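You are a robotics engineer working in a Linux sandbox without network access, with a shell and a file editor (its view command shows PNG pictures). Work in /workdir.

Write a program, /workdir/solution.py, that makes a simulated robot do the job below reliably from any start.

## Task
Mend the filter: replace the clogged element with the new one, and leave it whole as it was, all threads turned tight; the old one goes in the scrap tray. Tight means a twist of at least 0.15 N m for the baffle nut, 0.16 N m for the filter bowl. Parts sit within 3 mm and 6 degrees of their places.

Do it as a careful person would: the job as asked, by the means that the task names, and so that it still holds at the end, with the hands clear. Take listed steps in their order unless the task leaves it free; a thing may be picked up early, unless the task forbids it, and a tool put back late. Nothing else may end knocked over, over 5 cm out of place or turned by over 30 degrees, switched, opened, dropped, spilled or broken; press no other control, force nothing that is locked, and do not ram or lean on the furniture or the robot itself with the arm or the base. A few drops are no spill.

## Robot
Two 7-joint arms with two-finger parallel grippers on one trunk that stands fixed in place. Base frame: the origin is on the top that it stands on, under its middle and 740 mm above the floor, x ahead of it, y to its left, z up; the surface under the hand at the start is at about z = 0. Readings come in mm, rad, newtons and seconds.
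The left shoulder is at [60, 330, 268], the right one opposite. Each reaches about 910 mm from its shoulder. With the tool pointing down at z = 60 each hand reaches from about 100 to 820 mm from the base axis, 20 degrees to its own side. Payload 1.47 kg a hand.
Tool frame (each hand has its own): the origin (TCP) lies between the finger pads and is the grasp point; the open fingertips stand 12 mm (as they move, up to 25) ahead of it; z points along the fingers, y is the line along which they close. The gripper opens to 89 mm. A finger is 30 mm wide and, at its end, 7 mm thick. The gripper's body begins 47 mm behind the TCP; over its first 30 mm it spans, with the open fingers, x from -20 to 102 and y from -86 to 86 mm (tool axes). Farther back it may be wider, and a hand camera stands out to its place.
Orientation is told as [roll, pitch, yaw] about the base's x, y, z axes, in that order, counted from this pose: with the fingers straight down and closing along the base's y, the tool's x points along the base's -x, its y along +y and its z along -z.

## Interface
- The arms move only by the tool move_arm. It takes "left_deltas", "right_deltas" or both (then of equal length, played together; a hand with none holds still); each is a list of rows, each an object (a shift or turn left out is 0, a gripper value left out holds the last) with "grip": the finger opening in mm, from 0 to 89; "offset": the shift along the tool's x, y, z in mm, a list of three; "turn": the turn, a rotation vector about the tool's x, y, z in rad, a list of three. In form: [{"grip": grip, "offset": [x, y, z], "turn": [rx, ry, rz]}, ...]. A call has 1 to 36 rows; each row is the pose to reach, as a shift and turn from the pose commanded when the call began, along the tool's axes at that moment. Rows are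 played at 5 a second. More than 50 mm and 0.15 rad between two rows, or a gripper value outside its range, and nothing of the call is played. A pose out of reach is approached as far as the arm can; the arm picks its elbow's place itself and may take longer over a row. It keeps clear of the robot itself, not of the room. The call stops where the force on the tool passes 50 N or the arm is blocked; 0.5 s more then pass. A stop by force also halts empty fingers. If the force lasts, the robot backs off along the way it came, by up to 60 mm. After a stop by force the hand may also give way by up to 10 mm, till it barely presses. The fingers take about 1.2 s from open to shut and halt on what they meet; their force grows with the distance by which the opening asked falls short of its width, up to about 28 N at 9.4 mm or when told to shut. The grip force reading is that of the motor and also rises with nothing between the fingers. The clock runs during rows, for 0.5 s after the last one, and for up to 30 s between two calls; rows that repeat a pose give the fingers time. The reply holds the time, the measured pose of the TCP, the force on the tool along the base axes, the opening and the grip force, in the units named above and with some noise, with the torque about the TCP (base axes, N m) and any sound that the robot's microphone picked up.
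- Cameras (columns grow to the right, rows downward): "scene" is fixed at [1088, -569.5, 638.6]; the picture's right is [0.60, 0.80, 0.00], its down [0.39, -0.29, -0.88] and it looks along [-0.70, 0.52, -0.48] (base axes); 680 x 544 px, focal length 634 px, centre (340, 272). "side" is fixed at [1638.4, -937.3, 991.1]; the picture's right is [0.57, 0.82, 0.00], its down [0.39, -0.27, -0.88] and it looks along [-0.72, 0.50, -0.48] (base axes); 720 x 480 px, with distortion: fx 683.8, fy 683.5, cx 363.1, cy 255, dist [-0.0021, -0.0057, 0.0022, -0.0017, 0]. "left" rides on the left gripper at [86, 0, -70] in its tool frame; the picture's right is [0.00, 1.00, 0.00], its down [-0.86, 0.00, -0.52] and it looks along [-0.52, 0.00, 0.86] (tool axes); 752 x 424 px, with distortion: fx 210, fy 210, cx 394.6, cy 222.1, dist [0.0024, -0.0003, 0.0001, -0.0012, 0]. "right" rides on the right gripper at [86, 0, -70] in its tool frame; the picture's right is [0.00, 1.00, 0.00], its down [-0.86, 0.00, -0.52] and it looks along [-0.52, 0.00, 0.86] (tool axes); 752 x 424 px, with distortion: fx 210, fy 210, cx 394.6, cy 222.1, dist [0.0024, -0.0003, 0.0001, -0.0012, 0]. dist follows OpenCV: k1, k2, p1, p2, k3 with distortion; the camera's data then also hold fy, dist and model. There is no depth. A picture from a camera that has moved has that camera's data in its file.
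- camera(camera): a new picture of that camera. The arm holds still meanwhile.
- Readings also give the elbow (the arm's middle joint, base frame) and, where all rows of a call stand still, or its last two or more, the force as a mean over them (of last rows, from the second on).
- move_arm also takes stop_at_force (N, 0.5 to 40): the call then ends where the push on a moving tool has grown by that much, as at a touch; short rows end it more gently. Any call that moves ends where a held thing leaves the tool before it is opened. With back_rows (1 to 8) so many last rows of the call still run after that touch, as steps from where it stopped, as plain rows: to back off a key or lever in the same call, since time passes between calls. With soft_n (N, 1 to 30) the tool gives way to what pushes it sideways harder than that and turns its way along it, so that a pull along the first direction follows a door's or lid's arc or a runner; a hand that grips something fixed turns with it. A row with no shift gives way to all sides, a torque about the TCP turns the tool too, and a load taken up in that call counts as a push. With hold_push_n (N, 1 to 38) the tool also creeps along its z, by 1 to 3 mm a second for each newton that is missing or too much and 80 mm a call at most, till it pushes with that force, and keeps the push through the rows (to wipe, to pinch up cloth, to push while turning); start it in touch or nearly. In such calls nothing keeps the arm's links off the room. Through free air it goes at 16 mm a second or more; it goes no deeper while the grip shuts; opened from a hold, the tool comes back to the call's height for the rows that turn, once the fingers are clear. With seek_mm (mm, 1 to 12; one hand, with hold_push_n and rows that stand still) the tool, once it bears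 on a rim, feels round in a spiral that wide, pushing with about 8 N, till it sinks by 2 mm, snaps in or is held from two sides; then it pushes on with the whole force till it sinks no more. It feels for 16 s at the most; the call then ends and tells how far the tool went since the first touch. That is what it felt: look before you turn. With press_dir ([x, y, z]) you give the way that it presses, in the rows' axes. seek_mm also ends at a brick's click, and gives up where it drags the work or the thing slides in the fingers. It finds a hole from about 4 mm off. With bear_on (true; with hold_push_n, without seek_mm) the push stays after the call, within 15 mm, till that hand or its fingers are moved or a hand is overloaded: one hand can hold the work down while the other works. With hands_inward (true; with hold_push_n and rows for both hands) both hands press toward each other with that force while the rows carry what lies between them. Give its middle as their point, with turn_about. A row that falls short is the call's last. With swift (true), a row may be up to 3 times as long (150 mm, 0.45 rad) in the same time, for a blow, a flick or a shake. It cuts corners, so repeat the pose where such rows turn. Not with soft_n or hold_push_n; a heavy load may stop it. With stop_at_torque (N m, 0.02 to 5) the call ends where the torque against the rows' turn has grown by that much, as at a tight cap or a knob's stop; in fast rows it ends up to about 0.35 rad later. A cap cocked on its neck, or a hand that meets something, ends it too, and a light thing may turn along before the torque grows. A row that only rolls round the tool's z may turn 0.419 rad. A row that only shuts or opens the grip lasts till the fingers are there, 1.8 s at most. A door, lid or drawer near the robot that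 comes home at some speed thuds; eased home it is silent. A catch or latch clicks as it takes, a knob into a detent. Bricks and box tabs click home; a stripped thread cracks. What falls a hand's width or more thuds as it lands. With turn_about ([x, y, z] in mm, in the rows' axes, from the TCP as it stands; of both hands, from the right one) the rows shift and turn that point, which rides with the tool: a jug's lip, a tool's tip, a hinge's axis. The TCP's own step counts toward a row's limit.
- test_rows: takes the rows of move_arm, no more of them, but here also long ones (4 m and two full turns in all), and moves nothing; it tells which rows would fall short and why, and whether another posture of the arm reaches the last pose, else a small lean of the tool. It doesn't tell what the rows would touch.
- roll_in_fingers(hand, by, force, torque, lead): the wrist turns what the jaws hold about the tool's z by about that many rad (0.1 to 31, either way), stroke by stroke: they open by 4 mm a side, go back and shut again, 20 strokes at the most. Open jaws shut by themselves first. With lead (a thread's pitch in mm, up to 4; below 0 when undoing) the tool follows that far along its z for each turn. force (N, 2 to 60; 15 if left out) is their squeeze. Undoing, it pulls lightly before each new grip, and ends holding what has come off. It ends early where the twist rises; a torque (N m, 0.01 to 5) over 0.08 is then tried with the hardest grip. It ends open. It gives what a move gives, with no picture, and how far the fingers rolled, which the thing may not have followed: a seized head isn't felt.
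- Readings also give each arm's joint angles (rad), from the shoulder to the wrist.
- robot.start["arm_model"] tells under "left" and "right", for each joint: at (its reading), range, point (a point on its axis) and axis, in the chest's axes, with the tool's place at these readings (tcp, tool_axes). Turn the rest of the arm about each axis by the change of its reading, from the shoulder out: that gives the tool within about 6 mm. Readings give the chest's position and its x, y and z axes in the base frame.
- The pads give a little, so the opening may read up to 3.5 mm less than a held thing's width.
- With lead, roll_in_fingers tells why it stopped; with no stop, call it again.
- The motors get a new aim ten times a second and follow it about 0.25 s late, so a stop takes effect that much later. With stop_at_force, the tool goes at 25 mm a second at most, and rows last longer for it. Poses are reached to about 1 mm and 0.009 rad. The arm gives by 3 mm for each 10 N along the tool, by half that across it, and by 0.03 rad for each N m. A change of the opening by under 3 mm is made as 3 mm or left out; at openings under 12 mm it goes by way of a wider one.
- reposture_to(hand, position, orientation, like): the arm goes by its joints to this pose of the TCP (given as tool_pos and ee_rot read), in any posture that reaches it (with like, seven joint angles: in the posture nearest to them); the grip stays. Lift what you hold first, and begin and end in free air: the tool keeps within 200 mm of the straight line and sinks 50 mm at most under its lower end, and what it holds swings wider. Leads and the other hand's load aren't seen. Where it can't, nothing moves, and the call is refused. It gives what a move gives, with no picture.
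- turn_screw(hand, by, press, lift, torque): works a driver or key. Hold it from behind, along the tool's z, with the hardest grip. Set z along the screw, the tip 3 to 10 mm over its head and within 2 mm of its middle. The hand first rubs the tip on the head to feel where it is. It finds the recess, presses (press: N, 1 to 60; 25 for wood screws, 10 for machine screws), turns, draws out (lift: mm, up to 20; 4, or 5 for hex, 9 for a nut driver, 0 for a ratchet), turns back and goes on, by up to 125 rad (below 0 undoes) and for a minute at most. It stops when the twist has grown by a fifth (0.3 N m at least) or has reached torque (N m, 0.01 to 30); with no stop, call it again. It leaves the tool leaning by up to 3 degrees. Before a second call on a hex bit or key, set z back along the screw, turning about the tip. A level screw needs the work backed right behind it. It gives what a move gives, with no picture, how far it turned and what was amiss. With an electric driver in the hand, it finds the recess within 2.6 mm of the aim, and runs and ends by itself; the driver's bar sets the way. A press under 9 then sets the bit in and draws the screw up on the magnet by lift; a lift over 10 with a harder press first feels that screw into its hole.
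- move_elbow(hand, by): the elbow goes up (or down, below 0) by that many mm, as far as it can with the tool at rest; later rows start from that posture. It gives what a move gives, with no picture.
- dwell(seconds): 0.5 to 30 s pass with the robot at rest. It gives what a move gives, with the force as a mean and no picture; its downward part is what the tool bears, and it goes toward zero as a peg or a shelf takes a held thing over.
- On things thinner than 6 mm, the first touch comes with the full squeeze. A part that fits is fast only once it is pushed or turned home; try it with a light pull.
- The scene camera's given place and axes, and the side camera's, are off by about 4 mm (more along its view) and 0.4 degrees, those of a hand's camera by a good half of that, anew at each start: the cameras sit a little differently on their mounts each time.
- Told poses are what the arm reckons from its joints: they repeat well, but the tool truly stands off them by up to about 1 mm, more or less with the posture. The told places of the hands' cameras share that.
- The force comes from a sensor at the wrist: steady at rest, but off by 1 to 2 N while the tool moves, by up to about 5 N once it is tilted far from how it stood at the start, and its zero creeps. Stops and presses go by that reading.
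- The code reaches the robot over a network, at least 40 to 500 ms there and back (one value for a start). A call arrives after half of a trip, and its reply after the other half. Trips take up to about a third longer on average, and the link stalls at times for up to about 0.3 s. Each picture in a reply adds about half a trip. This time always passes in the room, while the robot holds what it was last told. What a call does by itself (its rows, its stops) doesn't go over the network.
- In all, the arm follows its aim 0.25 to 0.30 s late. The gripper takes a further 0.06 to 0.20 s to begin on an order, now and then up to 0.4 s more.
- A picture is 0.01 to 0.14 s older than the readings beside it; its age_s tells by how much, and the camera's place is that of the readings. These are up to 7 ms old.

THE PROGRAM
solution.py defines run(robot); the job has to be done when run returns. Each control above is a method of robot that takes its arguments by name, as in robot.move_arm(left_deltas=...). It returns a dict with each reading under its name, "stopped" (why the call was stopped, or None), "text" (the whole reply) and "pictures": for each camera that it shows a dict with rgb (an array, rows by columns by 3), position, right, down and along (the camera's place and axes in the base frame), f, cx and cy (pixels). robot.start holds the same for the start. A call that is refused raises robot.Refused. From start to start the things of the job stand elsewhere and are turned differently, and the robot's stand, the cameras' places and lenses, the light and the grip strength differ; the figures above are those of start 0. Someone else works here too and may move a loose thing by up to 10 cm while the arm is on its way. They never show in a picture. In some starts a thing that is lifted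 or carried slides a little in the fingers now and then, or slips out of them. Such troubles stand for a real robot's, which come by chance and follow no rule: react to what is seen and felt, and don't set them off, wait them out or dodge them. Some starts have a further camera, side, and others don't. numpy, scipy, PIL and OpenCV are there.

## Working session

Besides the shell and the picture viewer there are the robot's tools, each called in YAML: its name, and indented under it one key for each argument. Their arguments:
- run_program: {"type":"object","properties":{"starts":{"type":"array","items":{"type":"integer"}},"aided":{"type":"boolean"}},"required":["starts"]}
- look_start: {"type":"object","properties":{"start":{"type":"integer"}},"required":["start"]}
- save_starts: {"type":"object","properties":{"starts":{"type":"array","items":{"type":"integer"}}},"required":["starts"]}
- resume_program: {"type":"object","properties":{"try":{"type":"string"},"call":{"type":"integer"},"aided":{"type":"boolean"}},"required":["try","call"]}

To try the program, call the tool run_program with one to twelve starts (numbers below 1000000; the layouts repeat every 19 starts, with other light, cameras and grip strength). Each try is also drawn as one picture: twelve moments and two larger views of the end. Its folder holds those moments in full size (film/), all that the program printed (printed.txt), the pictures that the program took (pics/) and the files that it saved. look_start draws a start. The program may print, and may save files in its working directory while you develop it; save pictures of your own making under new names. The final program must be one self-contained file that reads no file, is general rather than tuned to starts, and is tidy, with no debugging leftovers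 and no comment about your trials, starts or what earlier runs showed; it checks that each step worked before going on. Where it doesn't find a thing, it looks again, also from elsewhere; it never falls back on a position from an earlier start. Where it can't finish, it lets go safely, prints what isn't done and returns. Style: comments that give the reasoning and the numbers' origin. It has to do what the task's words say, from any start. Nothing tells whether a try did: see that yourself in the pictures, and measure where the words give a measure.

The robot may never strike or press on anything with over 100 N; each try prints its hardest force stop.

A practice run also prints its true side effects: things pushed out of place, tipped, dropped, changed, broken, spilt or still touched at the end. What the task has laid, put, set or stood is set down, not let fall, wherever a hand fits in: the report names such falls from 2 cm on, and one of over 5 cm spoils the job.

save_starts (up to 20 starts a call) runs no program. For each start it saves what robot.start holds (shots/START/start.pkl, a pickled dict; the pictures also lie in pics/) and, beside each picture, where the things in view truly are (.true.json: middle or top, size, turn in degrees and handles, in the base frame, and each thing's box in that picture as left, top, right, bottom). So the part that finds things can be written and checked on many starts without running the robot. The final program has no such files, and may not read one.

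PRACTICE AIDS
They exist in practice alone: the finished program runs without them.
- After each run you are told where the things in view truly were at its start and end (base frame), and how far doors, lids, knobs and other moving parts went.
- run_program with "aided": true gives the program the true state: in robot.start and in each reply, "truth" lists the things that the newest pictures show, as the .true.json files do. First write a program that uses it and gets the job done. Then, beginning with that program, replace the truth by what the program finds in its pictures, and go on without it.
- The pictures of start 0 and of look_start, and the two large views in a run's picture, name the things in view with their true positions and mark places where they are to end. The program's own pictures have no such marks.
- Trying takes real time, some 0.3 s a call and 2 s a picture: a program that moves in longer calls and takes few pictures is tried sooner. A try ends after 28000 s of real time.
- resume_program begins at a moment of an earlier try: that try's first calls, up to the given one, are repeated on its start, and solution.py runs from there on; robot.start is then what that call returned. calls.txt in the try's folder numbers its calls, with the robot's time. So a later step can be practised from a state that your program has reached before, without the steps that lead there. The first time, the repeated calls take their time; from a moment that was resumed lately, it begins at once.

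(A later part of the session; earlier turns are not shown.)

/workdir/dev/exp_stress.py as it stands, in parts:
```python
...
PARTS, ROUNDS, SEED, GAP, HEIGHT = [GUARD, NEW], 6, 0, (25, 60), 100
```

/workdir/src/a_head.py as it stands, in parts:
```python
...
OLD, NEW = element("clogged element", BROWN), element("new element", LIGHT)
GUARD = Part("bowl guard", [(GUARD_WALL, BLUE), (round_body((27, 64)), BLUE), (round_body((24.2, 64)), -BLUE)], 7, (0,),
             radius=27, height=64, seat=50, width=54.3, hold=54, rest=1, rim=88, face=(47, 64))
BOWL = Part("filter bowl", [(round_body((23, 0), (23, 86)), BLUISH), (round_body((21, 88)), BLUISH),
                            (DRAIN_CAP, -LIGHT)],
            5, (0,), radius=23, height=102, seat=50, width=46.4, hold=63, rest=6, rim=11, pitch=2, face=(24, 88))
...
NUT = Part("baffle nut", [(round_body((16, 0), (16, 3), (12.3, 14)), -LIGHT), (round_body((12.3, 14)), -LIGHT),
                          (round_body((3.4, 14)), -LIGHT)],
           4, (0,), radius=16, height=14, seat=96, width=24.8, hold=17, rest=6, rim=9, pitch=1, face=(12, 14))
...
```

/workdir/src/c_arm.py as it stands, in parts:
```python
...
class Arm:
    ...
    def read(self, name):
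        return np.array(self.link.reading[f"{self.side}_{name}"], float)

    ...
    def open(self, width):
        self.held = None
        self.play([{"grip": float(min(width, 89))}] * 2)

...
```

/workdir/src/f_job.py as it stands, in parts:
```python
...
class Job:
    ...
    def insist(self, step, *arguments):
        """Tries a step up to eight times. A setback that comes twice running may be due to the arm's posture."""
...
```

```bash
cd /workdir && cat src/f_job.py
```

```text
# ---------------------------------------------------------------------------------------------------------------------
# The job
# ---------------------------------------------------------------------------------------------------------------------

# Scores of a fit: more than bare bench gives, more than other things give in several views and in one, and too good
# for the thing to be elsewhere.
FAINT, LIKELY, FOUND, SURE = 0.24, 0.32, 0.38, 0.5
# Hands and loads cross the bench this high: over the tallest loose part, wherever someone may have put it.
HOVER = BOWL.height + 18
# Tilts for where the hand can't point straight down: out at arm's length, or close under the shoulder.
TILTS = tuple(np.radians([0, 15, -15, 28, -25, 36, 43, 50]))
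# Leans (see Arm) that a part on the bench is gripped with. The two ends of the hand's range are a right angle apart,
# so they can stand a lying part up. Failing that, it is taken from above and laid where they can.
STANDING_LEANS = (*TILTS, *TILT_RANGE)
LYING_LEANS = tuple(tilt + side for tilt in TILTS for side in (-np.pi / 2, np.pi / 2))
# Twists to screw home and then to make sure with. The task asks for 0.15 and 0.16 N m in the thread, and the wrist
# also feels some friction that the thread doesn't get.
HOME_TORQUE, TIGHT_TORQUE = 0.22, 0.3


class Job:
    def __init__(self, robot):
        self.link = Link(robot)
        self.bench = Bench()
        self.arms = [Arm(self.link, self.bench, side) for side in SHOULDERS]
        self.workers = []       # the arm that does the job, and the other if it has room to help
        self.lookout_rolls = cycle([None, np.pi, 2.0, 4.3])
        self.overviews = []     # views of the whole bench
        self.home_heights = {}  # how high over its seat each threaded part felt before it was undone
        self.to_do = [("take off the", GUARD, self.set_aside), ("unscrew the", BOWL, self.set_aside),
                      ("unscrew the", NUT, self.set_aside), ("scrap the", OLD, self.scrap),
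                      ("fit the", NEW, self.mount), ("screw on the", NUT, self.mount),
                      ("screw on the", BOWL, self.mount), ("snap on the", GUARD, self.mount)]

    # ----- Finding things -----

    def look(self, arm):
        return View(self.link.ask("camera", camera=arm.side)["pictures"][arm.side], arm)

    def find(self, thing, views, centre, reach, enough, lying=False):
        """Searches round a centre, where nothing else stands; notes the place and tells whether it was found."""
        bench = self.bench
        views = [view.without(bench.decoys(thing)) for view in views]
        searches = [(grid(centre, reach, thing.step, yaws=thing.yaws), thing.yaws[-1] / len(thing.yaws))]
        if lying and isinstance(thing, Part) and thing.height > 2 * thing.radius:
            searches.append((grid(centre, reach, 7, thing.radius, np.arange(14) * np.pi / 7, np.pi / 2), 0.45))
        results = []
        for guesses, turn in searches:
            if isinstance(thing, Part):
                guesses[bench.off_tray(guesses) < 0, 2] += TRAY_FLOOR
                middles = placed(UP[None] * thing.height / 2, guesses)[:, 0] * (1, 1, 0)
                guesses = guesses[bench.on_top(middles) & (bench.clearance(middles, (thing,)) > thing.radius - 5)]
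            results.append(search(thing, views, guesses, turn))
        pose, score = best_of(results)
        if score > enough:
            bench.places[thing] = pose
        return score > enough

    def find_near(self, thing, view, wanted=True):
        """Finds a thing where it was last seen, or within the 100 and a bit that someone may have moved it.

        A part beside the hand's way may just be hidden, so it takes a sure match to believe that it has moved.
        """
        last = self.bench.places[thing]
        turn = 0.05 if thing is TRAY or last[4] else 0
        values, score = fit(thing, [view], last, (3, 3, 0, turn, 0), passes=3)
        enough = max(score, FOUND) if wanted or thing is TRAY else SURE
        if score < SURE and self.find(thing, [view], last, 120, enough, lying=wanted):
            return True
        if score > FAINT:
            self.bench.places[thing] = values[:5]
        return score > FAINT

    def survey(self, things, fallen=False):
        """Looks over the whole bench with both hands, turned another way each time, till the things are found."""
        # From so high a part is ten pixels wide. In the end a faint match will do, since a closer look follows.
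        for least in (FOUND, FOUND, FOUND, LIKELY, LIKELY):
            roll = next(self.lookout_rolls)
            for arm in self.arms:
                with suppress(Setback):
                    arm.park(roll)
            views = [self.look(arm) for arm in self.arms]
            self.overviews += views
            for thing in things:
                enough = SURE if thing is LEAFLET else least
                if thing not in self.bench.places:
                    self.find(thing, views, (550, 0), 650 if fallen else 520, enough, fallen)
            if all(thing in self.bench.places for thing in things):
                return
        missing = [thing.name for thing in things if thing not in self.bench.places and thing is not LEAFLET]
        if missing:
            raise Setback("can't find the " + " or the ".join(missing))

    def knows(self, thing):
        return thing in (*self.bench.places, *self.bench.stack, *(arm.held for arm in self.arms))

    def locate(self, thing):
        """Looks for a lost thing from three sides of where the hand missed it, then round about, then all over."""
        if self.knows(thing):
            return
        arm = min(self.workers, key=lambda arm: arm.pos[2])
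        centre, views = arm.pad, []
        for roll in (np.pi, 1.6, 4.7):
            if arm.go_to(centre, 260, roll):
                views.append(self.look(arm))
                if self.find(thing, views[-1:], centre, 200, FOUND, lying=True):
                    return
        if len(views) > 1 and self.find(thing, views, centre, 220, LIKELY, lying=True):
            return
        # A station has to be ahead of the trunk, and not so near the shoulder that the arm folds up.
        ring = centre + 250 * heading(np.arange(6) * np.pi / 3)
        for station in ring[self.bench.on_top(ring) & (ring[:, 0] > 100) & (arm.distance(ring) > 220)]:
            if arm.go_to(station, 260, np.pi) and self.find(thing, [self.look(arm)], station, 200, FOUND, lying=True):
                return
        self.survey([thing], fallen=True)

    def calibrate(self, arm):
        """Measures the filter's axis and the arm's camera mount together; tells whether they match well.

        The camera is told only to about 2.5 mm and 0.25 degrees. That error turns with the hand and the filter doesn't,
        so views from four sides and two heights tell them apart.
        """
        rough = self.bench.places[FILTER]
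        stations = [(3.2, 245), (4.3, 180), (2.1, 195), (1.0, 260)]
        views = [self.look(arm) for roll, z in stations if arm.go_to(rough, z, roll)]
        # The plate's edges are faint, so each of its turns is tried.
        guess, _ = best_of(fit(FILTER, views[:2], (*rough[:3], yaw, 0), (6, 6, 0, 0.16)) for yaw in FILTER.yaws)
        values, score = fit(FILTER, views, guess, (3, 3, 0, 0.05, 0, 2, 2, 3, 0.004, 0.004, 0.004), passes=4)
        if len(views) < 3 or score < SURE:
            return False
        self.bench.places[FILTER], arm.mount = values[:5], values[5:]
        return True

    def get_bearings(self):
        """Finds everything, and gives the job to the arm that is nearer to the filter."""
        bench = self.bench
        self.survey([LEAFLET, FILTER, TRAY, NEW])
        arm, other = sorted(self.arms, key=lambda arm: arm.distance(bench.places[FILTER]))
        if not self.calibrate(arm):
            del bench.places[FILTER]
            raise Setback("can't make out the filter from near by")
        self.workers = [arm]
        if LEAFLET in bench.places:
            # The leaflet stands toward the wall. An arm needs 330 between its shoulder and the wall for its elbow.
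            bench.back = np.sign(bench.local(FILTER, bench.places[LEAFLET])[1])
            if WALL - bench.back * bench.local(FILTER, other.shoulder)[1] > 330:
                self.workers.append(other)

    def review(self, arm, wanted=None):
        """Checks the loose things round the hand; tells whether any of them has moved."""
        view, moved = self.look(arm), False
        view.hide(arm.pos + 1.15 * arm.load @ arm.axes.T)
        near = [thing for thing, pose in self.bench.places.items()
                if thing not in (FILTER, LEAFLET) and np.linalg.norm(pose[:2] - arm.pos[:2]) < 220]
        for thing in sorted(near, key=lambda thing: (thing is not TRAY, thing is not wanted)):
            last = self.bench.places[thing]
            if not self.find_near(thing, view, thing is wanted) and thing is wanted:
                # It may be glare that hides it, so the next look is from another side.
                arm.shunned.append(arm.pose)
                del self.bench.places[thing]
                raise Setback(f"the {thing.name} isn't where it was")
            change = self.bench.places[thing] - last
            moved |= bool(np.linalg.norm(change[:3]) > 5 or abs(wrap(change[3])) > 0.05)
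        return moved

    def in_hand(self, arm, guess, spread):
        """Where the held part's foot is seen in the tool frame, near a guess and with the fingers pointing down."""
        values, _ = fit(arm.held, [self.look(arm)], (*(arm.pos + arm.axes @ guess), 0, 0), spread, passes=3)
        return arm.axes.T @ (values[:3] - arm.pos)

    # ----- On the bench -----

    def use(self, arm):
        """Only one hand is down at a time, so the arms never meet."""
        for other in self.arms:
            if other is not arm:
                other.park()

    def approach(self, arm, aims, width, wanted=None):
        """Brings the hand over the best of aims() and looks round, anew if things have moved; gives the pose below."""
        self.use(arm)
        for _ in range(4):
            plan = arm.plan(aims(), HOVER, width, without=(wanted,) if isinstance(wanted, Part) else ())
            if plan is None:
                return None
            arm.travel(plan[0], width)
            if not self.review(arm, wanted):
                break
        return plan[1]

    def grip_aims(self, arm, part, leans):
        """A standing part can be gripped at any roll, a lying one only across its axis."""
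        pose = self.bench.places[part]
        point = placed(UP[None] * part.hold, pose)[0]
        if not pose[4]:
            return arm.around([point], leans)
        turns = [(pose[3] + turn, lean + pose[4] * np.cos(turn)) for turn in (0, np.pi) for lean in leans]
        return [(*point[:2], point[2] - part.radius + part.lying_hold(tilt), yaw, tilt) for yaw, tilt in turns]

    def pick(self, arm, part, leans):
        """Grips a part on the bench and leaves the hand there; tells whether the arm could get at it."""
        # 12 of play to each side is twice what the part may be off without that counting as a move.
        width = part.width + 24
        pose = self.approach(arm, lambda: self.grip_aims(arm, part, leans), width, part)
        if pose is None:
            return False
        # A second look from just over the part is good to 1 mm, and shows if it was moved at the last moment.
        place = self.bench.places[part]
        aim = placed(UP[None] * part.hold, place)[0]
        pose[:2] = (aim - PAD_AHEAD * tool_axes(*pose[3:])[:, 2])[:2]
        arm.level(pose, pose[2] + part.height - part.hold + 45, 30)
        seen = self.find_near(part, self.look(arm))
        change = placed(UP[None] * part.hold, self.bench.places[part])[0] - aim
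        if not seen or np.linalg.norm(change) > 6:
            arm.shunned.append(pose)
            raise Setback(f"the {part.name} has moved")
        pose[:2] += change[:2]
        arm.level(pose, arm.pos[2] - 15)
        if arm.feel(pose, pose[2], 6) or arm.pos[2] > pose[2] + 3:
            arm.shunned.append(pose)
            raise Setback(f"the fingers didn't get down round the {part.name}")
        del self.bench.places[part]
        if not arm.close_on(part):
            if part is NUT and abs(arm.width - UPTURNED_NUT.width) < 3:
                self.bench.places[UPTURNED_NUT] = place
                raise Setback(f"the {part.name} lies upside down")
            raise Setback(f"the fingers missed the {part.name}")
        arm.held, arm.lean = part, pose[4] - place[4] * np.sign(np.cos(pose[3] - place[3]))
        return True

    def drag(self, arm, part):
        """Lays the shut fingertips on a part and draws it toward open bench; tells whether the arm could get at it.

        They move along their width of 30, so that a rolling part stays under them.
        """
        place = self.bench.places[part]
        middle = placed(UP[None] * part.height / 2, place)[0]
        yaws = np.arange(16) * np.pi / 8
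        gaps = [self.bench.clearance(at(middle, 0) + far * heading(yaws), (part,)) for far in (15, 30, 60)]
        yaw = yaws[np.argmax(np.sum(gaps, axis=0))]
        # The end of the fingers, tilted or not, touches the part at its own middle.
        tips = [(turn, tilt, tool_axes(turn, tilt)[:, 2]) for turn in (yaw, yaw + np.pi) for tilt in TILTS]
        reach = tip_reach(0) - PAD_AHEAD + (part.radius if place[4] else part.height / 2)
        aims = [(*(middle - reach * along), turn, tilt) for turn, tilt, along in tips]
        pose = self.approach(arm, lambda: aims, 0, part)
        if pose is None:
            return False
        arm.level(pose, pose[2] + 15, 30)
        arm.feel(pose, pose[2] - 8, 3)
        arm.follow([arm.pose + (*(26 * heading(yaw)), 0, 0)], 4, hold_push_n=4)
        arm.level(arm.pose, pose[2] + HOVER)
        self.bench.places[part] = place + (*(15 * heading(yaw)), 0, 0)
        self.review(arm, part)
        return True

    def lift(self, arm):
        pose = arm.pose
        arm.level(pose, pose[2] + HOVER)

    def free_spots(self, arms, tilts):
        """The best places for a part: bare bench, near the filter, well away from the rest, and easy at these tilts."""
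        centre = self.bench.places[FILTER]
        spots = grid(centre, 280, 20)
        spots = spots[np.linalg.norm(spots[:, :2] - centre[:2], axis=1) < 290]
        rings = placed(round_body((45, 0))[::3], spots)
        views = [view.without(self.bench.decoys()) for view in self.overviews]
        bare = np.any([view.shows_bench(rings) for view in views], axis=0).all(axis=1)
        gap = np.minimum(self.bench.clearance(spots[:, :3]), self.bench.off_tray(spots))
        # The hand needs 70 round a part. With 150, it still fits after someone has moved one thing toward another.
        cost = np.linalg.norm(spots[:, :2] - centre[:2], axis=1) / 4 + 500 * ~bare
        cost += 3 * np.maximum(70 - gap, 0) + 0.7 * np.maximum(150 - gap, 0)
< truncated lines 274-324 >
...es the pose that holds the part home."""
        self.use(arm)
        point = at(self.bench.places[FILTER], part.seat + part.hold)
        # Empty fingertips stay 25 over the stack.
        hover = self.bench.lift_off(part) if arm.held else self.bench.stack_top + 25 + 13 - point[2]
        plan = arm.plan(arm.around([point], [tilt]), hover, width, without=(FILTER,))
        if plan is None:
            raise Setback("the filter is out of reach")
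        arm.travel(plan[0], width)
        if arm.twisted and not unwound:
            arm.unwind()
            return self.over_filter(arm, part, width, tilt, unwound=True)
        return plan[1]

    def height_of(self, arm, part, pose, most):
        """Feels with both fingertips how high over its seat a threaded part is, or None if it isn't there."""
        width, face = part.face
        home = part.seat + face + tip_reach(width)
        arm.level(pose, home + most + 5)
        arm.open(width)
        high = arm.touch(pose, home)
        arm.level(pose, arm.pos[2] + 6)
        return high

    def roll(self, arm, part, by, force, **limit):
        """Turns a part along its thread; gives how far the fingers rolled and why they stopped, if they did."""
        lead = part.pitch if by > 0 else -part.pitch
        reply = self.link.move("roll_in_fingers", hand=arm.side, by=by, force=force, lead=lead, **limit)
        return abs(reply["fingers rolled"]), reply["stopped"] or ""

    def unscrew(self, arm, part, pose, high):
        """Rolls to 2 rad short of the thread's end, and crosses that end in one long stroke of the wrist.

        A part that is let go when it is already off its thread tips a little, and jams if it is rolled on.
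        """
        left, stop = 2 * np.pi * (part.rest - high) / part.pitch - 2, ""
        while left > 0.1:
            # A moderate squeeze undoes a thread that is just tight; the hardest is for when that gets nowhere.
            turn, stop = self.roll(arm, part, -1, 55, torque=0.8) if stop else self.roll(arm, part, -min(left, 31), 30)
            if "come off" in stop:
                return
            left -= max(turn, 1)
        high = max(high, part.rest - part.pitch / np.pi)
        start = np.array([*pose[:2], pose[2] + high, arm.bearing(pose) + np.pi - 2.2, 0])
        # The stroke follows the thread and rises 1.5 more, which pulls with about 5 N.
        end = start + (0, 0, 0.7 * part.pitch + 1.5, 4.4, 0)
        for _ in range(3):
            arm.open(part.width + 16)
            if arm.follow([start], 10) or not arm.close_on(part) or arm.follow([end], 10):
                break
            if not arm.feel(end, end[2] + 12, 7) and abs(arm.width - part.width) < 3:
                return
        raise Setback(f"the {part.name} doesn't come off its thread")

    def take_off(self, arm, part, tilt=0.0):
        """Pulls or unscrews the uppermost part from the filter and lifts it clear."""
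        width = part.width + 26
        pose = self.over_filter(arm, part, width, tilt)
        high = self.height_of(arm, part, pose, part.rim) if part.pitch else 0.0
        if high is not None:
            self.home_heights.setdefault(part, high)
            arm.open(width)
            if arm.feel(pose, pose[2] + high, 6) and arm.feel(pose, pose[2] + high, 8):
                raise Setback(f"the fingers didn't get down round the {part.name}")
        if high is None or not arm.close_on(part):
            self.bench.stack.remove(part)
            raise Setback(f"the {part.name} isn't on the filter")
        if part.pitch:
            self.unscrew(arm, part, pose, high - self.home_heights[part])
        self.bench.stack.remove(part)
        arm.held, arm.lean = part, tilt
        # Slowly at first, for the guard's catch; on the way up the wrist turns back to the middle of its range.
        arm.level(arm.pose, arm.pos[2] + 20, 5)
        stop = arm.level(pose, pose[2] + self.bench.lift_off(part))
        if stop:
            raise Setback(f"the {part.name} doesn't lift off: {stop}")

    def lower_on(self, arm, part, pose, gripped):
        """Lowers the held part till it rests on its thread, catch or seat.

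        If it stops high, it has either slid down in the fingers or stands off centre on the rim or the stud. Only then
        does it feel its way, for one that is on already would be dragged askew.
        """
        rest, limit = pose[2] + part.rest, min(0.45 * (part.rim - part.rest), 3)
        arm.level(pose, min(pose[2] + part.rim + part.give, arm.pos[2]))
        high = arm.touch(pose, rest)
        if high is not None and high > limit:
            # Comparing two looks cancels the camera's errors.
            slid = self.in_hand(arm, gripped + 3 * UP, (0.3, 0.3, 5))[2] - gripped[2]
            if slid > part.height / 4:
                raise Setback(f"the {part.name} has slid too far in the fingers")
            if high - slid > limit:
                arm.play([{}] * 5, hold_push_n=6, seek_mm=4)
                # Feeling its way takes it 80 down at the most, which is less than the guard has to go.
                if arm.pos[2] - rest - slid > limit:
                    arm.touch(arm.pose, rest + slid)
            high = arm.pos[2] - rest - slid
        if high is None or high > limit + 0.7:
            raise Setback(f"the {part.name} didn't go on")

    def screw_home(self, arm, part, pose):
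        """A thread that binds early is crossed, so the twist counts only with the part back at its old height."""
        thread, rolled, stop = 2 * np.pi * part.rest / part.pitch, 0.0, ""
        while not stop and rolled < thread + 15:
            turn, stop = self.roll(arm, part, 31, 30, torque=HOME_TORQUE)
            rolled += max(turn, 1)
        seated = "torque" in stop and rolled > thread / 2
        if seated:
            # The pads may slip just short of this twist, so it needn't be reached; a second go gains a few degrees.
            for _ in range(2):
                self.roll(arm, part, 1, 30, torque=TIGHT_TORQUE)
        high = self.height_of(arm, part, pose, part.rim)
        if not seated or high is None or high - self.home_heights[part] > 1.5:
            raise Setback(f"the {part.name} didn't screw home")

    def snap_home(self, arm, part, pose, snaps):
        """The catch takes 17 to 24 N, more than the grip is sure to hold, so the fingertips press on the rim.

        At 30 N they would be wedged off it. They are a close fit round the bowl, and open before they rise.
        """
        width, face = part.face
        rim = part.seat + part.rest + face + tip_reach(width)
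        arm.level(pose, rim + 8)
        arm.open(width)
        arm.level(pose, rim + 1)
        for push in (18, 21, 24, 27):
            if self.link.snaps == snaps:
                arm.play([{}] * 8, hold_push_n=push)
        arm.play([{}] * 8, hold_push_n=1)
        arm.open(part.width + 12)

    # ----- The steps -----

    def right_nut(self):
        """Turns the nut from its knob onto its flange, in two strokes like a ratchet's.

        After 72 degrees it rests on the edges of both while the hand swings back; after as much again it tips home.
        """
        arm, part, width = self.workers[0], UPTURNED_NUT, UPTURNED_NUT.width + 12
        tilts = np.radians(np.linspace(-22, 50, 7))

        def aims():
            first, last = (np.array(arm.around([at(self.bench.places[part], 25)], [tilt])) for tilt in tilts[[0, -1]])
            return first[np.argsort(sum(arm.rate(some, HOVER, width, (part,))[1] for some in (first, last)))[:3]]

        def pinch(tilt, height):
            # The flange's middle is held this near the fingers' end, so that their corners stay off the bench.
            point = at(place, height) - tool_axes(pose[3], tilt) @ (-3, 0, tip_reach(part.width) - 4)
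            return np.array([*point, pose[3], tilt])

        self.set_aside(part)
        pose = self.approach(arm, aims, width, part)
        place = self.bench.places.pop(part)
        if pose is None:
            raise Setback("there is no room to turn the nut over")
        swing = [pinch(tilt, 32) for tilt in tilts]
        arm.follow(swing[:1], 30)
        # The heights of the flange's middle before and after each stroke follow from the nut's size.
        for before, after in ((12.5, 15.7), (15.7, 10.6)):
            start, end = pinch(tilts[0], before), pinch(tilts[-1], after)
            if arm.feel(start, start[2], 6) or not arm.close_on(part) or arm.follow(swing, 10):
                raise Setback("the nut didn't turn over")
            arm.touch(end, end[2])
            arm.open(width)
            arm.follow(swing[::-1], 10)
        self.lift(arm)

    def recover(self, part):
        """Sees to it that a part which has got away can be taken again."""
        if part is NUT and self.knows(UPTURNED_NUT):
            self.right_nut()
        self.locate(part)

    def grasp(self, part, tilt=0.0):
        """Gets a part into a hand from wherever it is; gives that arm."""
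        self.recover(part)
        for arm in self.arms:
            if arm.held is part:
                return arm
        if part in self.bench.stack:
            self.take_off(self.workers[0], part, tilt)
            return self.workers[0]
        # The clogged element may as well lie in the tray.
        choices = (LYING_LEANS, STANDING_LEANS) if part is OLD else (STANDING_LEANS, LYING_LEANS)
        for _ in range(3):
            for arm, leans in product(self.workers, choices):
                if self.pick(arm, part, leans):
                    self.lift(arm)
                    return arm
            if not any(self.drag(arm, part) for arm in self.workers):
                break
        del self.bench.places[part]
        raise Setback(f"the {part.name} is out of reach")

    def set_aside(self, part, for_arms=()):
        """Puts a part on the bench, in easy reach of the working arm and of these."""
        arm = self.grasp(part)
        if not self.put_down(arm, lambda: self.bench_aims(arm, part, {arm, self.workers[0], *for_arms})):
            raise Setback(f"there is no way to set the {part.name} down")

    def turn_over(self, part):
        """Lays down a part that stands on its head; it is then stood up like any other."""
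        self.set_aside(part)
        arm = self.workers[0]
        if self.pick(arm, part, TILT_RANGE):
            arm.lean -= np.sign(arm.lean) * np.pi
            self.lift(arm)
            self.set_aside(part)

    def scrap(self, part):
        """Sets a part down in the tray; if that is out of the working arm's reach, the other takes over."""
        self.locate(TRAY)
        self.locate(part)
        # One that has fallen in gets one try at being set down properly.
        if part in self.bench.fallen or not self.bench.in_tray(part):
            self.bench.fallen.discard(part)
            # The element is gripped at the tilt that the hand will have in the tray, so that it stands up there.
            plan = self.workers[0].plan(self.tray_aims(self.workers[0], TILTS), HOVER, part.width + 12)
            arm = self.grasp(part, plan[1][4] if plan else 0.0)
            if not any(self.put_down(arm, lambda: self.tray_aims(arm, tilts), TRAY) for tilts in ([arm.lean], TILTS)):
                self.set_aside(part, self.workers)
                arm = self.workers[-1]
                if self.pick(arm, part, TILTS + LYING_LEANS):
                    self.lift(arm)
                    self.put_down(arm, lambda: self.tray_aims(arm, TILTS), TRAY)
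        if not self.bench.in_tray(part):
            raise Setback(f"the {part.name} isn't in the tray")

    def pick_straight(self, arm, part):
        """Grips a part upright and from straight above, by way of better places if need be."""
        for _ in range(4):
            self.recover(part)
            if part in self.bench.places and self.pick(arm, part, [0.0]):
                return
            self.set_aside(part)
        raise Setback(f"the {part.name} can't be gripped from above")

    def mount(self, part):
        """Takes a part from the bench and puts it home on the filter."""
        arm = self.workers[0]
        self.pick_straight(arm, part)
        gripped = self.in_hand(arm, UP * (PAD_AHEAD + part.hold), (2.5, 2.5))
        self.lift(arm)
        pose = self.over_filter(arm, part, part.width)
        snaps = self.link.snaps
        self.lower_on(arm, part, pose, gripped)
        self.bench.stack.append(part)
        arm.held = None
        if part.pitch:
            self.screw_home(arm, part, pose)
        else:
            arm.open(part.width + 12)
        if part is GUARD:
            self.snap_home(arm, part, pose, snaps)
        arm.level(pose, self.bench.stack_top + 45)
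        if part is GUARD and self.link.snaps == snaps:
            # Its two ends look alike, but only one has the catch; after a fall it may be the wrong way up.
            self.turn_over(part)
            raise Setback(f"the {part.name} didn't snap home")

    def back_off(self, unwind):
        """After a setback: frees an empty hand from whatever it has closed on, and raises it clear of everything."""
        for arm in self.arms:
            if arm.pos[2] < 245:
                if not arm.held:
                    arm.open(arm.width + 14)
                if arm.level(arm.pose, 250):
                    arm.level(arm.pose, 250)
            if unwind and arm.pos[2] < 500:
                arm.unwind()

    def insist(self, step, *arguments):
        """Tries a step up to eight times. A setback that comes twice running may be due to the arm's posture."""
        last, again = None, False
        for attempt in range(8):
            if attempt % 4 == 0:
                for arm in self.arms:
                    arm.shunned.clear()
            try:
                if last:
                    self.back_off(unwind=again)
                return step(*arguments)
            except Setback as setback:
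                print(f"Setback: {setback}.")
                last, again = str(setback), str(setback) == last and not again
        raise Setback(last)

    def mend(self):
        self.insist(self.get_bearings)
        while self.to_do:
            _, part, step = self.to_do[0]
            self.insist(step, part)
            del self.to_do[0]

    def withdraw(self):
        """Sets down what is still held and takes the hands away."""
        if self.to_do:
            self.back_off(unwind=False)
        for arm in self.arms:
            if arm.held:
                self.set_aside(arm.held)
        for arm in self.arms:
            arm.park()


def run(robot):
    job = Job(robot)
    try:
        job.mend()
        print("The filter is mended.")
    except Setback:
        print("Not done: " + "; ".join(f"{verb} {part.name}" for verb, part, _ in job.to_do) + ".")
    try:
        job.insist(job.withdraw)
    except Setback:
        print("The hands couldn't be taken away.")
```

```bash
cd /workdir && sed -n 272,328p src/f_job.py; sed -n 99,175p runs/043_start777001/log.txt | cut -c1-170
```

```text
        cost = np.linalg.norm(spots[:, :2] - centre[:2], axis=1) / 4 + 500 * ~bare
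        cost += 3 * np.maximum(70 - gap, 0) + 0.7 * np.maximum(150 - gap, 0)
        for arm, tilt in product(arms, tilts):
            poses = spots + (0, 0, 30, 0, tilt)
            poses[:, 3] = arm.bearing(poses) + np.pi
            cost += arm.strain(poses) + 5 * np.maximum(20 - arm.room(poses, 70), 0)
        return spots[np.argsort(cost)[:6], :3]

    def bench_aims(self, arm, part, users):
        """Aims that stand the held part on the bench, or else lay it so that it is easy to stand up from there."""
        if within_tilt(arm.lean):
            return arm.around(self.free_spots(users, {0, arm.lean}) + UP * part.hold, [arm.lean])
        tilt = arm.lean - np.sign(arm.lean) * np.pi / 2
        aims = np.array(arm.around(self.free_spots(users, {0, tilt}) + UP * part.lying_hold(tilt), [tilt]))
        next_costs = []
        for then in TILT_RANGE:
            # One of the two tilts that stand it up comes from its other end.
            change = (0, 0, part.lying_hold(then) - part.lying_hold(tilt), np.pi * (then * arm.lean > 0), then - tilt)
            next_costs.append(self.workers[0].rate(aims + change, HOVER, part.width + 24)[1])
        costs = np.min(next_costs, axis=0) + arm.rate(aims, HOVER, part.width + 12)[1] / 10
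        return aims[np.argsort(costs)[:12]]

    def tray_aims(self, arm, tilts):
        spots = [(0, 0), (-20, 0), (20, 0), (-35, 0), (35, 0), (0, -18), (0, 18)]
        points = placed(np.array([at(spot, TRAY_FLOOR + OLD.hold) for spot in spots]), self.bench.places[TRAY])
        return arm.around(points, tilts)

    def put_down(self, arm, aims, wanted=None):
        """Sets the held part down at one of aims() and looks whether it stays; tells whether the arm got there."""
        part, width = arm.held, arm.held.width + 12
        pose = self.approach(arm, aims, width, wanted)
        if pose is None:
            return False
        # The fingers open only once the part is felt to rest.
        arm.level(pose, pose[2] + part.give + 10, 30)
        high = arm.touch(pose, pose[2])
        if high is None or high > part.give:
            arm.shunned.append(pose)
            raise Setback(f"the {part.name} didn't come to rest")
        arm.open(width)
        place = np.array([*arm.pad[:2], TRAY_FLOOR if wanted is TRAY else 0, 0, 0])
        if abs(pose[4] - arm.lean) > 1:
            yaw = pose[3] + np.pi * (pose[4] < arm.lean)
            place += (*-part.hold * heading(yaw)[:2], part.radius, yaw, np.pi / 2)
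        self.bench.places[part] = place
        arm.level(pose, pose[2] + HOVER, 30)
        self.review(arm, part)
        return True

    # ----- On the filter -----

    def over_filter(self, arm, part, width, tilt=0.0, unwound=False):
        """Brings the hand over the filter; gives the pose that holds the part home."""
        self.use(arm)
        point = at(self.bench.places[FILTER], part.seat + part.hold)
        # Empty fingertips stay 25 over the stack.
        hover = self.bench.lift_off(part) if arm.held else self.bench.stack_top + 25 + 13 - point[2]
>> set_aside baffle nut
>> set_aside upturned nut
>> locate upturned nut
>> pick left upturned nut _
-- plan _ 120 56 -> [496.66, 30.35, 31.6, 3.17, 0.49] cpu 0.0
  725.8 l move [495.6, 30.9, 151.6] roll=3.77 t=0.48 w=56.0 F=[0.2, 0.4, -0.4] J=[0.1, 0.6, -0.8] 
   shot 15
   fit upturned nut [502.37, 29.13, 0.0, 0.0, 0.0] d [0.08, -1.41, 0.0] s=0.62
-- review left upturned nut -> False cpu 0.1
  728.1 l move [497.6, 28.3, 69.4] roll=3.78 t=0.49 w=56.0 F=[0.8, 0.4, -0.6] J=[0.2, 0.4, -1.2] 
   shot 16
   fit upturned nut [503.3, 28.98, 0.0, 0.0, 0.0] d [0.93, -0.14, 0.0] s=0.48
   search upturned nut 2844 [503.3, 28.99, 0.0, 0.0, 0.0] s=0.48
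  730.4 l move [497.6, 29.1, 54.4] roll=3.78 t=0.49 w=56.0 F=[0.3, 0.6, -0.5] J=[0.2, 0.4, -1.3] 
  732.5 l move [497.7, 28.6, 31.7] roll=3.77 t=0.49 w=56.0 F=[0.1, 0.2, -0.4] J=[0.2, 0.4, -1.4] 
  734.3 l move [497.7, 28.7, 31.8] roll=3.77 t=0.49 w=32.5 F=[0.2, 0.0, -0.5] J=[0.2, 0.4, -1.4] 
  737.2 l move [497.8, 28.7, 152.0] roll=3.77 t=0.48 w=32.5 F=[0.4, -0.1, -0.2] J=[0.1, 0.6, -0.8] 
>> put_down left _
-- plan _ 120 44 -> [415.27, 100.06, 31.6, 2.57, 0.49] cpu 0.0
  740.0 l move [414.6, 100.2, 151.0] roll=3.14 t=0.50 w=32.5 F=[0.3, -0.3, -0.8] J=[0.5, 0.1, 0.1] 
   shot 17
   fit filter bowl [418.99, 272.37, 0.0, 0.0, 0.0] d [0.02, -5.94, 0.0] s=0.14
   search filter bowl 2303 [420.25, 270.34, 0.0, 0.0, 0.0] s=0.15
-- review left None -> False cpu 0.5
  742.7 l move [416.0, 100.3, 61.8] roll=3.14 t=0.48 w=32.5 F=[0.3, 0.3, -0.4] J=[0.4, 0.2, 0.2] 
  745.4 l move [415.5, 98.9, 32.0] roll=3.14 t=0.49 w=32.5 F=[0.5, -0.1, -0.8] J=[0.5, 0.1, 0.1] ["stopped in row 10 (left hand): the force on the tool changed by as much
-- touch [415.27, 100.06, 31.6, 2.57, 0.49] 31.6 -> 0.4 cpu 0.0
  746.9 l move [415.3, 99.8, 31.7] roll=3.14 t=0.49 w=43.7 F=[0.5, 0.4, -1.1] J=[0.5, 0.1, 0.1] 
   NUT ([416.0, 99.0, 7.0], 180)
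  749.5 l move [414.5, 99.5, 152.1] roll=3.14 t=0.49 w=43.7 F=[0.3, 0.3, -0.8] J=[0.6, -0.1, -0.1] 
   shot 18
   fit upturned nut [418.33, 97.28, 0.0, 0.0, 0.0] d [-1.71, 0.56, 0.0] s=0.73
   fit filter bowl [418.2, 274.63, 0.0, 0.0, 0.0] d [-0.78, -3.68, 0.0] s=0.10
   search filter bowl 2303 [420.16, 270.23, 0.0, 0.0, 0.0] s=0.11
-- review left upturned nut -> False cpu 0.5
-- plan [[418.33, 97.28, 25.0, 2.25, -0.38], [418.33, 97.28, 25.0, 2.57, -0.38], [418.33, 97.28, 25.0, 3.51, -0.38]] 120 44 -> [421.16, 93.79, 36.13, 2.25, -0.38] cpu 0.0
  753.9 l move [421.1, 93.9, 155.3] roll=2.83 t=-0.39 w=43.7 F=[0.4, 1.3, -0.6] J=[0.7, -0.1, -0.1] 
   shot 19
   fit upturned nut [416.63, 97.58, 0.0, 0.0, 0.0] d [-1.7, 0.3, 0.0] s=0.67
   fit filter bowl [418.74, 271.37, 0.0, 0.0, 0.0] d [-0.23, -6.94, 0.0] s=0.30
   search filter bowl 2303 [419.06, 270.44, 0.0, 0.0, 0.0] s=0.30
-- review left upturned nut -> True cpu 0.7
-- plan [[416.63, 97.58, 25.0, 2.25, -0.38], [416.63, 97.58, 25.0, 2.56, -0.38], [416.63, 97.58, 25.0, 3.51, -0.38]] 120 44 -> [419.45, 94.08, 36.13, 2.25, -0.38] cpu 0.0
  756.2 l move [419.6, 94.4, 156.7] roll=2.83 t=-0.39 w=43.7 F=[0.5, 1.1, -0.6] J=[0.7, -0.1, -0.1] 
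   shot 20
   fit upturned nut [416.59, 97.65, 0.0, 0.0, 0.0] d [-0.04, 0.07, 0.0] s=0.67
   fit filter bowl [418.79, 271.04, 0.0, 0.0, 0.0] d [0.06, -0.33, 0.0] s=0.32
   search filter bowl 2401 [419.27, 269.74, 0.0, 0.0, 0.0] s=0.33
-- review left upturned nut -> False cpu 0.7
  759.3 l move [424.1, 89.2, 49.8] roll=2.83 t=-0.38 w=43.7 F=[0.1, 0.5, -0.2] J=[0.8, -0.1, -0.1] 
  761.2 l move [422.7, 89.6, 31.5] roll=2.83 t=-0.38 w=43.7 F=[0.2, 0.6, -0.3] J=[0.7, -0.1, -0.0] 
  763.0 l move [422.8, 89.6, 31.5] roll=2.83 t=-0.38 w=31.9 F=[0.2, 0.6, 0.0] J=[0.7, -0.1, -0.0] 
  767.9 l move [408.1, 108.2, 47.8] roll=2.82 t=0.87 w=31.9 F=[0.3, -0.1, -1.1] J=[0.3, 0.1, 2.5] 
  769.8 l move [407.4, 109.5, 32.5] roll=2.82 t=0.88 w=31.9 F=[0.8, 0.0, -0.3] J=[0.3, 0.1, 2.6] ["stopped in row 6 (left hand): the force on the tool changed by as much 
-- touch [407.72, 108.64, 31.47, 2.25, 0.87] 31.47 -> 1.03 cpu 0.0
  771.4 l move [408.0, 108.7, 32.5] roll=2.82 t=0.88 w=44.0 F=[0.9, -0.2, -0.9] J=[0.3, 0.1, 2.6] 
   NUT ([418.0, 92.0, 14.0], 109)
  776.5 l move [423.4, 89.1, 50.9] roll=2.83 t=-0.38 w=44.0 F=[0.2, 1.0, 0.0] J=[0.7, -0.1, -0.1] 
  778.4 l move [422.6, 89.8, 33.5] roll=2.83 t=-0.39 w=44.0 F=[0.1, 1.2, -0.4] J=[0.7, -0.1, -0.1] 
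  779.9 l move [422.6, 89.7, 33.8] roll=2.83 t=-0.39 w=32.8 F=[-0.1, 1.1, 0.0] J=[0.7, -0.1, -0.1] 
  784.7 l move [407.8, 109.1, 47.2] roll=2.82 t=0.87 w=32.8 F=[0.4, 0.0, -1.3] J=[0.3, 0.2, 2.5] 
  786.9 l move [408.2, 108.5, 27.7] roll=2.81 t=0.87 w=32.8 F=[0.4, 0.1, -0.1] J=[0.3, 0.2, 2.5] ["stopped in row 8 (left hand): the force on the tool changed by as much 
  788.0 l move [408.0, 108.3, 27.6] roll=2.81 t=0.88 w=32.8 F=[0.6, -0.4, -1.1] J=[0.3, 0.2, 2.6] ["stopped in row 2 (left hand): the force on the tool changed by as much
-- touch [407.72, 108.64, 26.37, 2.25, 0.87] 26.37 -> 1.23 cpu 0.0
  789.6 l move [406.9, 108.6, 27.6] roll=2.82 t=0.87 w=43.7 F=[0.9, -0.1, -0.7] J=[0.3, 0.2, 2.6] 
   NUT ([415.0, 100.0, 7.0], 0)
  794.9 l move [423.3, 88.8, 50.3] roll=2.83 t=-0.38 w=43.7 F=[0.4, 0.5, -0.1] J=[0.6, 0.0, -0.1] 
  797.8 l move [424.0, 89.7, 170.0] roll=2.83 t=-0.38 w=43.7 F=[0.4, 0.6, -0.7] J=[0.6, 0.0, -0.1] 
>> locate baffle nut
  800.1 l move [422.0, 93.2, 260.1] roll=3.15 t=-0.01 w=88.8 F=[0.3, 0.6, -0.5] J=[0.6, 0.0, 0.0] 
-- go_to [421.24, 93.15, 158.84] 260 3.14 -> True cpu 0.0
   shot 21
   search baffle nut 8688 [429.32, 90.07, 0.0, 0.0, 0.0] s=0.18
  806.0 l move [421.3, 93.2, 260.0] roll=1.60 t=0.00 w=88.8 F=[0.5, 0.6, -0.3] J=[0.7, -0.1, -0.0] 
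-- go_to [421.24, 93.15, 158.84] 260 1.6 -> True cpu 0.0
   shot 22
   search baffle nut 8688 [414.4, 98.7, 0.0, 0.0, 0.0] s=0.61
```

```bash
cd /workdir && cat dev/exp_nut.py; echo ------; cat dev/exp_stress.py; echo -----; cat dev/drops.py; echo ----; cat dev/shim.py; cat dev/build.sh
```

```text
# resumed with the nut on the bench: turns it over again and again
def print(*a): log(*a)
def _run(robot):
    job = Job(robot); bench = job.bench
    for arm in job.arms: arm.home = HOMES[arm.side]
    job.insist(lambda: job.back_off(False))
    bench.stack = [NEW]
    job.insist(job.survey, [LEAFLET, TRAY, GUARD, BOWL])
    bench.places[FILTER] = np.array(FILTER_AT, float)
    arm = job.arms[0]; job.workers = [arm]
    bench.back = np.sign(bench.local(FILTER, bench.places[LEAFLET])[1])
    job.insist(job.set_aside, NUT)
    t = [t for t in robot.camera(camera=arm.side).get('truth', []) if t['name'] == 'baffle nut']
    builtins.print('nut', t and (t[0]['centre'], t[0]['tilt']))
_open = Arm.open
def open_(self, width):
    _open(self, width)
    t = [t for t in self.link.robot.camera(camera=self.side).get('truth', []) if t['name'] == 'baffle nut']
    log('   NUT', t and (t[0]['centre'], t[0]['tilt']))
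Arm.open = open_
HOMES = dict(left=-0.6, right=0.5); FILTER_AT = (600, 57, 0, 0, 0)
------


# repeated forced drops toward obstacles
def print(*a): log(*a)
def _run(robot):
    job = Job(robot); bench = job.bench
    rng = np.random.default_rng(int(robot.start['left_tool_pos'][0] * 10 + robot.start['right_tool_pos'][2] * 1000) + SEED)
    job.insist(job.get_bearings)
    parts = list(PARTS)
    for p in (GUARD, BOWL, NUT, OLD):
        if p in parts: job.insist(job.set_aside, p)
    def truth(part):
        for cam in ('scene', job.workers[0].side):
            t = [t for t in robot.camera(camera=cam).get('truth', []) if t['name'] == part.name]
            if t: return np.array(t[0]['centre'], float), t[0]['tilt']
        return None, None
    res = []
    for k in range(ROUNDS):
        if not parts: break
        part = parts[k % len(parts)]
        try:
            def take():
                job.pick_straight(job.workers[0], part); job.lift(job.workers[0])
            job.insist(take)
        except Setback as e:
            res.append(f'{part.name[-5:]} FAILpick'); parts.remove(part); continue
        arm = job.workers[0]
        spots = grid(bench.places[FILTER], 260, 10)[:, :3]
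        gap = bench.clearance(spots) - part.radius
        spots = spots[(gap > GAP[0]) & (gap < GAP[1]) & (arm.distance(spots) > 230) & (arm.distance(spots) < 650) & (spots[:, 0] > 120) & (bench.off_tray(spots) > 0) & bench.on_top(spots)]
        for _ in range(60):
            p = spots[rng.integers(len(spots))]
            ways = heading(np.arange(16) * np.pi / 8); w = ways[np.argmin(bench.clearance(p + 15 * ways))]
            start = np.array([*(p - 40 * w)[:2], HEIGHT + part.hold + 12, 0, 0]); start[3] = arm.bearing(start) + np.pi
            if arm.room(np.array([start + (*(d * w), 0, 0) for d in (0, 30, 60)]), part.width).min() < 10: continue
            way = arm.route(start, part.width)
            if way is not None and arm.can_follow(way): break
        try:
            arm.travel(way, part.width)
            rows = arm.rows_to([start + (*(d * w), 0, 0) for d in (15, 30, 45, 60, 60, 60)]); rows[0]['grip'] = part.width + 10
            arm.play(rows + [dict(rows[-1], grip=0)] * 4)
        except Setback: pass
        robot.dwell(seconds=3)
        c, tilt = truth(part)
        tag = f"{part.name[-5:]} " + (f"t{tilt} z{c[2]:.0f} gap{bench.clearance(at(c, 0)[None])[0] - part.radius:.0f}" if c is not None else '?')
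        log('DROPPED', tag, c); t0 = job.link.reading['time_s']; n0 = dict(COUNT)
        try:
            job.back_off(False); job.insist(job.set_aside, part)
            c, tilt = truth(part); ok = f'ok t{tilt}'
        except Setback as e:
            ok = 'FAIL ' + str(e)[-18:]; parts.remove(part)
            with suppress(Setback): job.back_off(False)
        res.append(f"{tag} {ok} " + ' '.join(f'{n}{COUNT[n] - n0[n]}' for n in COUNT if COUNT[n] > n0[n])); log('RESULT', res[-1])
    builtins.print('; '.join(res))
    job.insist(job.withdraw)
COUNT = dict(drag=0, back_off=0, survey=0)
def _count(name):
    f = getattr(Job, name)
    def g(self, *a, **k): COUNT[name] += 1; return f(self, *a, **k)
    setattr(Job, name, g)
for n in COUNT: _count(n)
PARTS, ROUNDS, SEED, GAP, HEIGHT = [GUARD, NEW], 6, 0, (25, 60), 100
-----


# forced drops in mid-carry
_travel = Arm.travel
DROPS = {}
def travel(self, way, width):
    if 'rng' not in DROPS:
        DROPS['rng'] = rng = np.random.default_rng(int(self.link.robot.start['left_tool_pos'][0] * 10 + self.link.robot.start['right_tool_pos'][2] * 1000))
        DROPS['todo'] = [DROP_PARTS[i] for i in rng.permutation(len(DROP_PARTS))[:DROP_COUNT]]
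    rng = DROPS['rng']
    if self.held and self.held in DROPS['todo'] and (self.held in (OLD, NEW) or self.held not in DROPS and rng.random() < .5 or self.held in DROPS):
        part = self.held
        DROPS['todo'].remove(part)
        poses = self.spaced(way, 30, 0.13, ease=True)
        k = int(len(poses) * rng.uniform(0.15, 0.7))
        rows = self.rows_to(poses[:k + 4][:30])
        rows[min(k, len(rows) - 2)]['grip'] = part.width + 10
        rows += [dict(rows[-1], grip=part.width + 10)] * 2 + [dict(rows[-1], grip=0)] * 3
        try: self.play(rows)
        finally:
            self.link.robot.dwell(seconds=2)
            t = [t for t in self.link.robot.camera(camera='scene').get('truth', []) if t['name'] == part.name]
            print('DROPPED', part.name, 'from', np.round(poses[min(k + 1, len(poses) - 1)][:3]), 'to', t and (t[0]['centre'], t[0]['tilt']))
    if self.held: DROPS[self.held] = 1
    return _travel(self, way, width)
Arm.travel = travel
DROP_PARTS, DROP_COUNT = [GUARD, BOWL, OLD, NEW], 1
----


# ======== practice shim ========
import pickle, time, builtins, traceback, functools
_run = run
_LOG = open('log.txt', 'w')
def log(*a): builtins.print(*a, file=_LOG, flush=True)
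def print(*a): builtins.print(*a); log(*a)
SHOTS = []; JOB = []
def _fmt(x):
    if isinstance(x, Thing): return x.name
    if isinstance(x, Arm): return x.side
    if isinstance(x, (np.ndarray, float)): return str(np.round(x, 2).tolist())
    if isinstance(x, tuple) and len(x) < 3: return '(' + ','.join(map(_fmt, x)) + ')'
    return str(x)[:60] if isinstance(x, (str, int, bool, np.bool_, type(None))) else '_'
def _trace(cls, name, before=False):
    f = getattr(cls, name)
    def g(self, *a, **k):
        if before: log('>>', name, *map(_fmt, a))
        t = time.process_time(); r = f(self, *a, **k)
        if not before: log('--', name, *map(_fmt, a), '->', _fmt(r if name != 'plan' or r is None else r[1]), f'cpu {time.process_time() - t:.1f}')
        return r
    setattr(cls, name, g)
for n in ('turn_over', 'snap_home', 'set_aside', 'scrap', 'mount', 'pick', 'drag', 'take_off', 'unscrew', 'put_down', 'survey', 'locate', 'back_off'): _trace(Job, n, True)
for n in ('in_hand', 'height_of', 'roll', 'review'): _trace(Job, n)
for n in ('plan', 'touch', 'go_to'): _trace(Arm, n)
_fit, _search = fit, search
_depth = [0]
def fit(thing, views, guess, spread, passes=2):
    r = _fit(thing, views, guess, spread, passes)
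    if not _depth[0]: log('   fit', thing.name, _fmt(r[0][:len(spread)]), 'd', _fmt(r[0][:3] - np.array(guess)[:3]), f's={r[1]:.2f}')
    return r
def search(thing, views, guesses, turn):
    _depth[0] = 1; r = _search(thing, views, guesses, turn); _depth[0] = 0
    log('   search', thing.name, len(guesses), _fmt(r[0]), f's={r[1]:.2f}'); return r
_look = Job.look
def look(self, arm):
    ask = self.link.ask
    def spy(c, **k):
        r = ask(c, **k)
        import sys
        SHOTS.append(dict(tag=sys._getframe(3).f_code.co_name, pic=r['pictures'][arm.side], cam=arm.side, side=arm.side, pos=arm.pos, axes=arm.axes, width=arm.width, mount=arm.mount, held=arm.held and arm.held.name, truth={t['name']: t for t in r.get('truth', [])}, places={t.name: p for t, p in self.bench.places.items()}))
        log('   shot', len(SHOTS) - 1); return r
    self.link.ask = spy
    try: return _look(self, arm)
    finally: del self.link.ask
Job.look = look
_move = Link.move
def move(self, control, **k):
    r = _move(self, control, **k)
    for a in JOB[0].arms:
        if a.side + '_deltas' in k or k.get('hand') == a.side:
            extra = [l[:150] for l in r['text'].split('\n') if not l.startswith(('stops so far', 'left_', 'right_', 'chest', 'time_s', 'left joints', 'right joints'))]
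            p = a.pose
            log(f"  {r['time_s']} {a.side[0]} {control[:4]} {np.round(p[:3], 1).tolist()} roll={p[3] - a.bearing(p):.2f} t={p[4]:.2f} w={a.width} F={r[a.side + '_force']} J={np.round(a.read('joint angles')[[0, 2, 4]], 1).tolist()}", extra or '')
    return r
Link.move = move
_lower_on = Job.lower_on
def lower_on(self, arm, part, pose, gripped):
    _lower_on(self, arm, part, pose, gripped)
    log('   SLIDE', part.name, _fmt(self.in_hand(arm, gripped + 3 * UP, (0.3, 0.3, 5)) - gripped), 'high', _fmt(arm.pos[2] - pose[2] - part.rest))
Job.lower_on = lower_on
_trace(Arm, 'unwind', True)
_init = Job.__init__
def init(self, robot): JOB.append(self); _init(self, robot)
Job.__init__ = init
def run(robot):
    try:
        _run(robot)
        if 'after' in globals(): after(JOB[0], robot)
    except Exception:
        print(traceback.format_exc()[-900:])
    finally:
        log('CPU', time.process_time()); pickle.dump(SHOTS, open('shots.pkl', 'wb'))
#!/bin/bash
# build.sh [shim files...]
cd /workdir; cat src/*.py "$@" > solution.py; python3 -m py_compile solution.py && wc -l solution.py
```

```bash
cd /workdir && cp -r src dev/src_043 && python3 - <<'E'
s=open('dev/exp_stress.py').read()
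s=s.replace("start = np.array([*(p - 40 * w)[:2], HEIGHT + part.hold + 12, 0, 0])","start = np.array([*(p - 40 * w)[:2], HEIGHT + part.hold + 12, 0, rng.uniform(0.5, 0.95)])")
s=s.replace("PARTS, ROUNDS, SEED, GAP, HEIGHT = [GUARD, NEW], 6, 0, (25, 60), 100","PARTS, ROUNDS, SEED, GAP, HEIGHT = [NUT], 6, 0, (60, 160), 130")
s=s.replace("COUNT = dict(drag=0, back_off=0, survey=0)","COUNT = dict(drag=0, back_off=0, survey=0, right_nut=0)")
s=s.replace("""    for p in (GUARD, BOWL, NUT, OLD):
        if p in parts: job.insist(job.set_aside, p)""","""    for p in (GUARD, BOWL, NUT):
        job.insist(job.set_aside, p)""")
open('dev/exp_nutstress.py','w').write(s)
E
dev/build.sh dev/shim.py dev/exp_nutstress.py
```

```text
1527 solution.py
```

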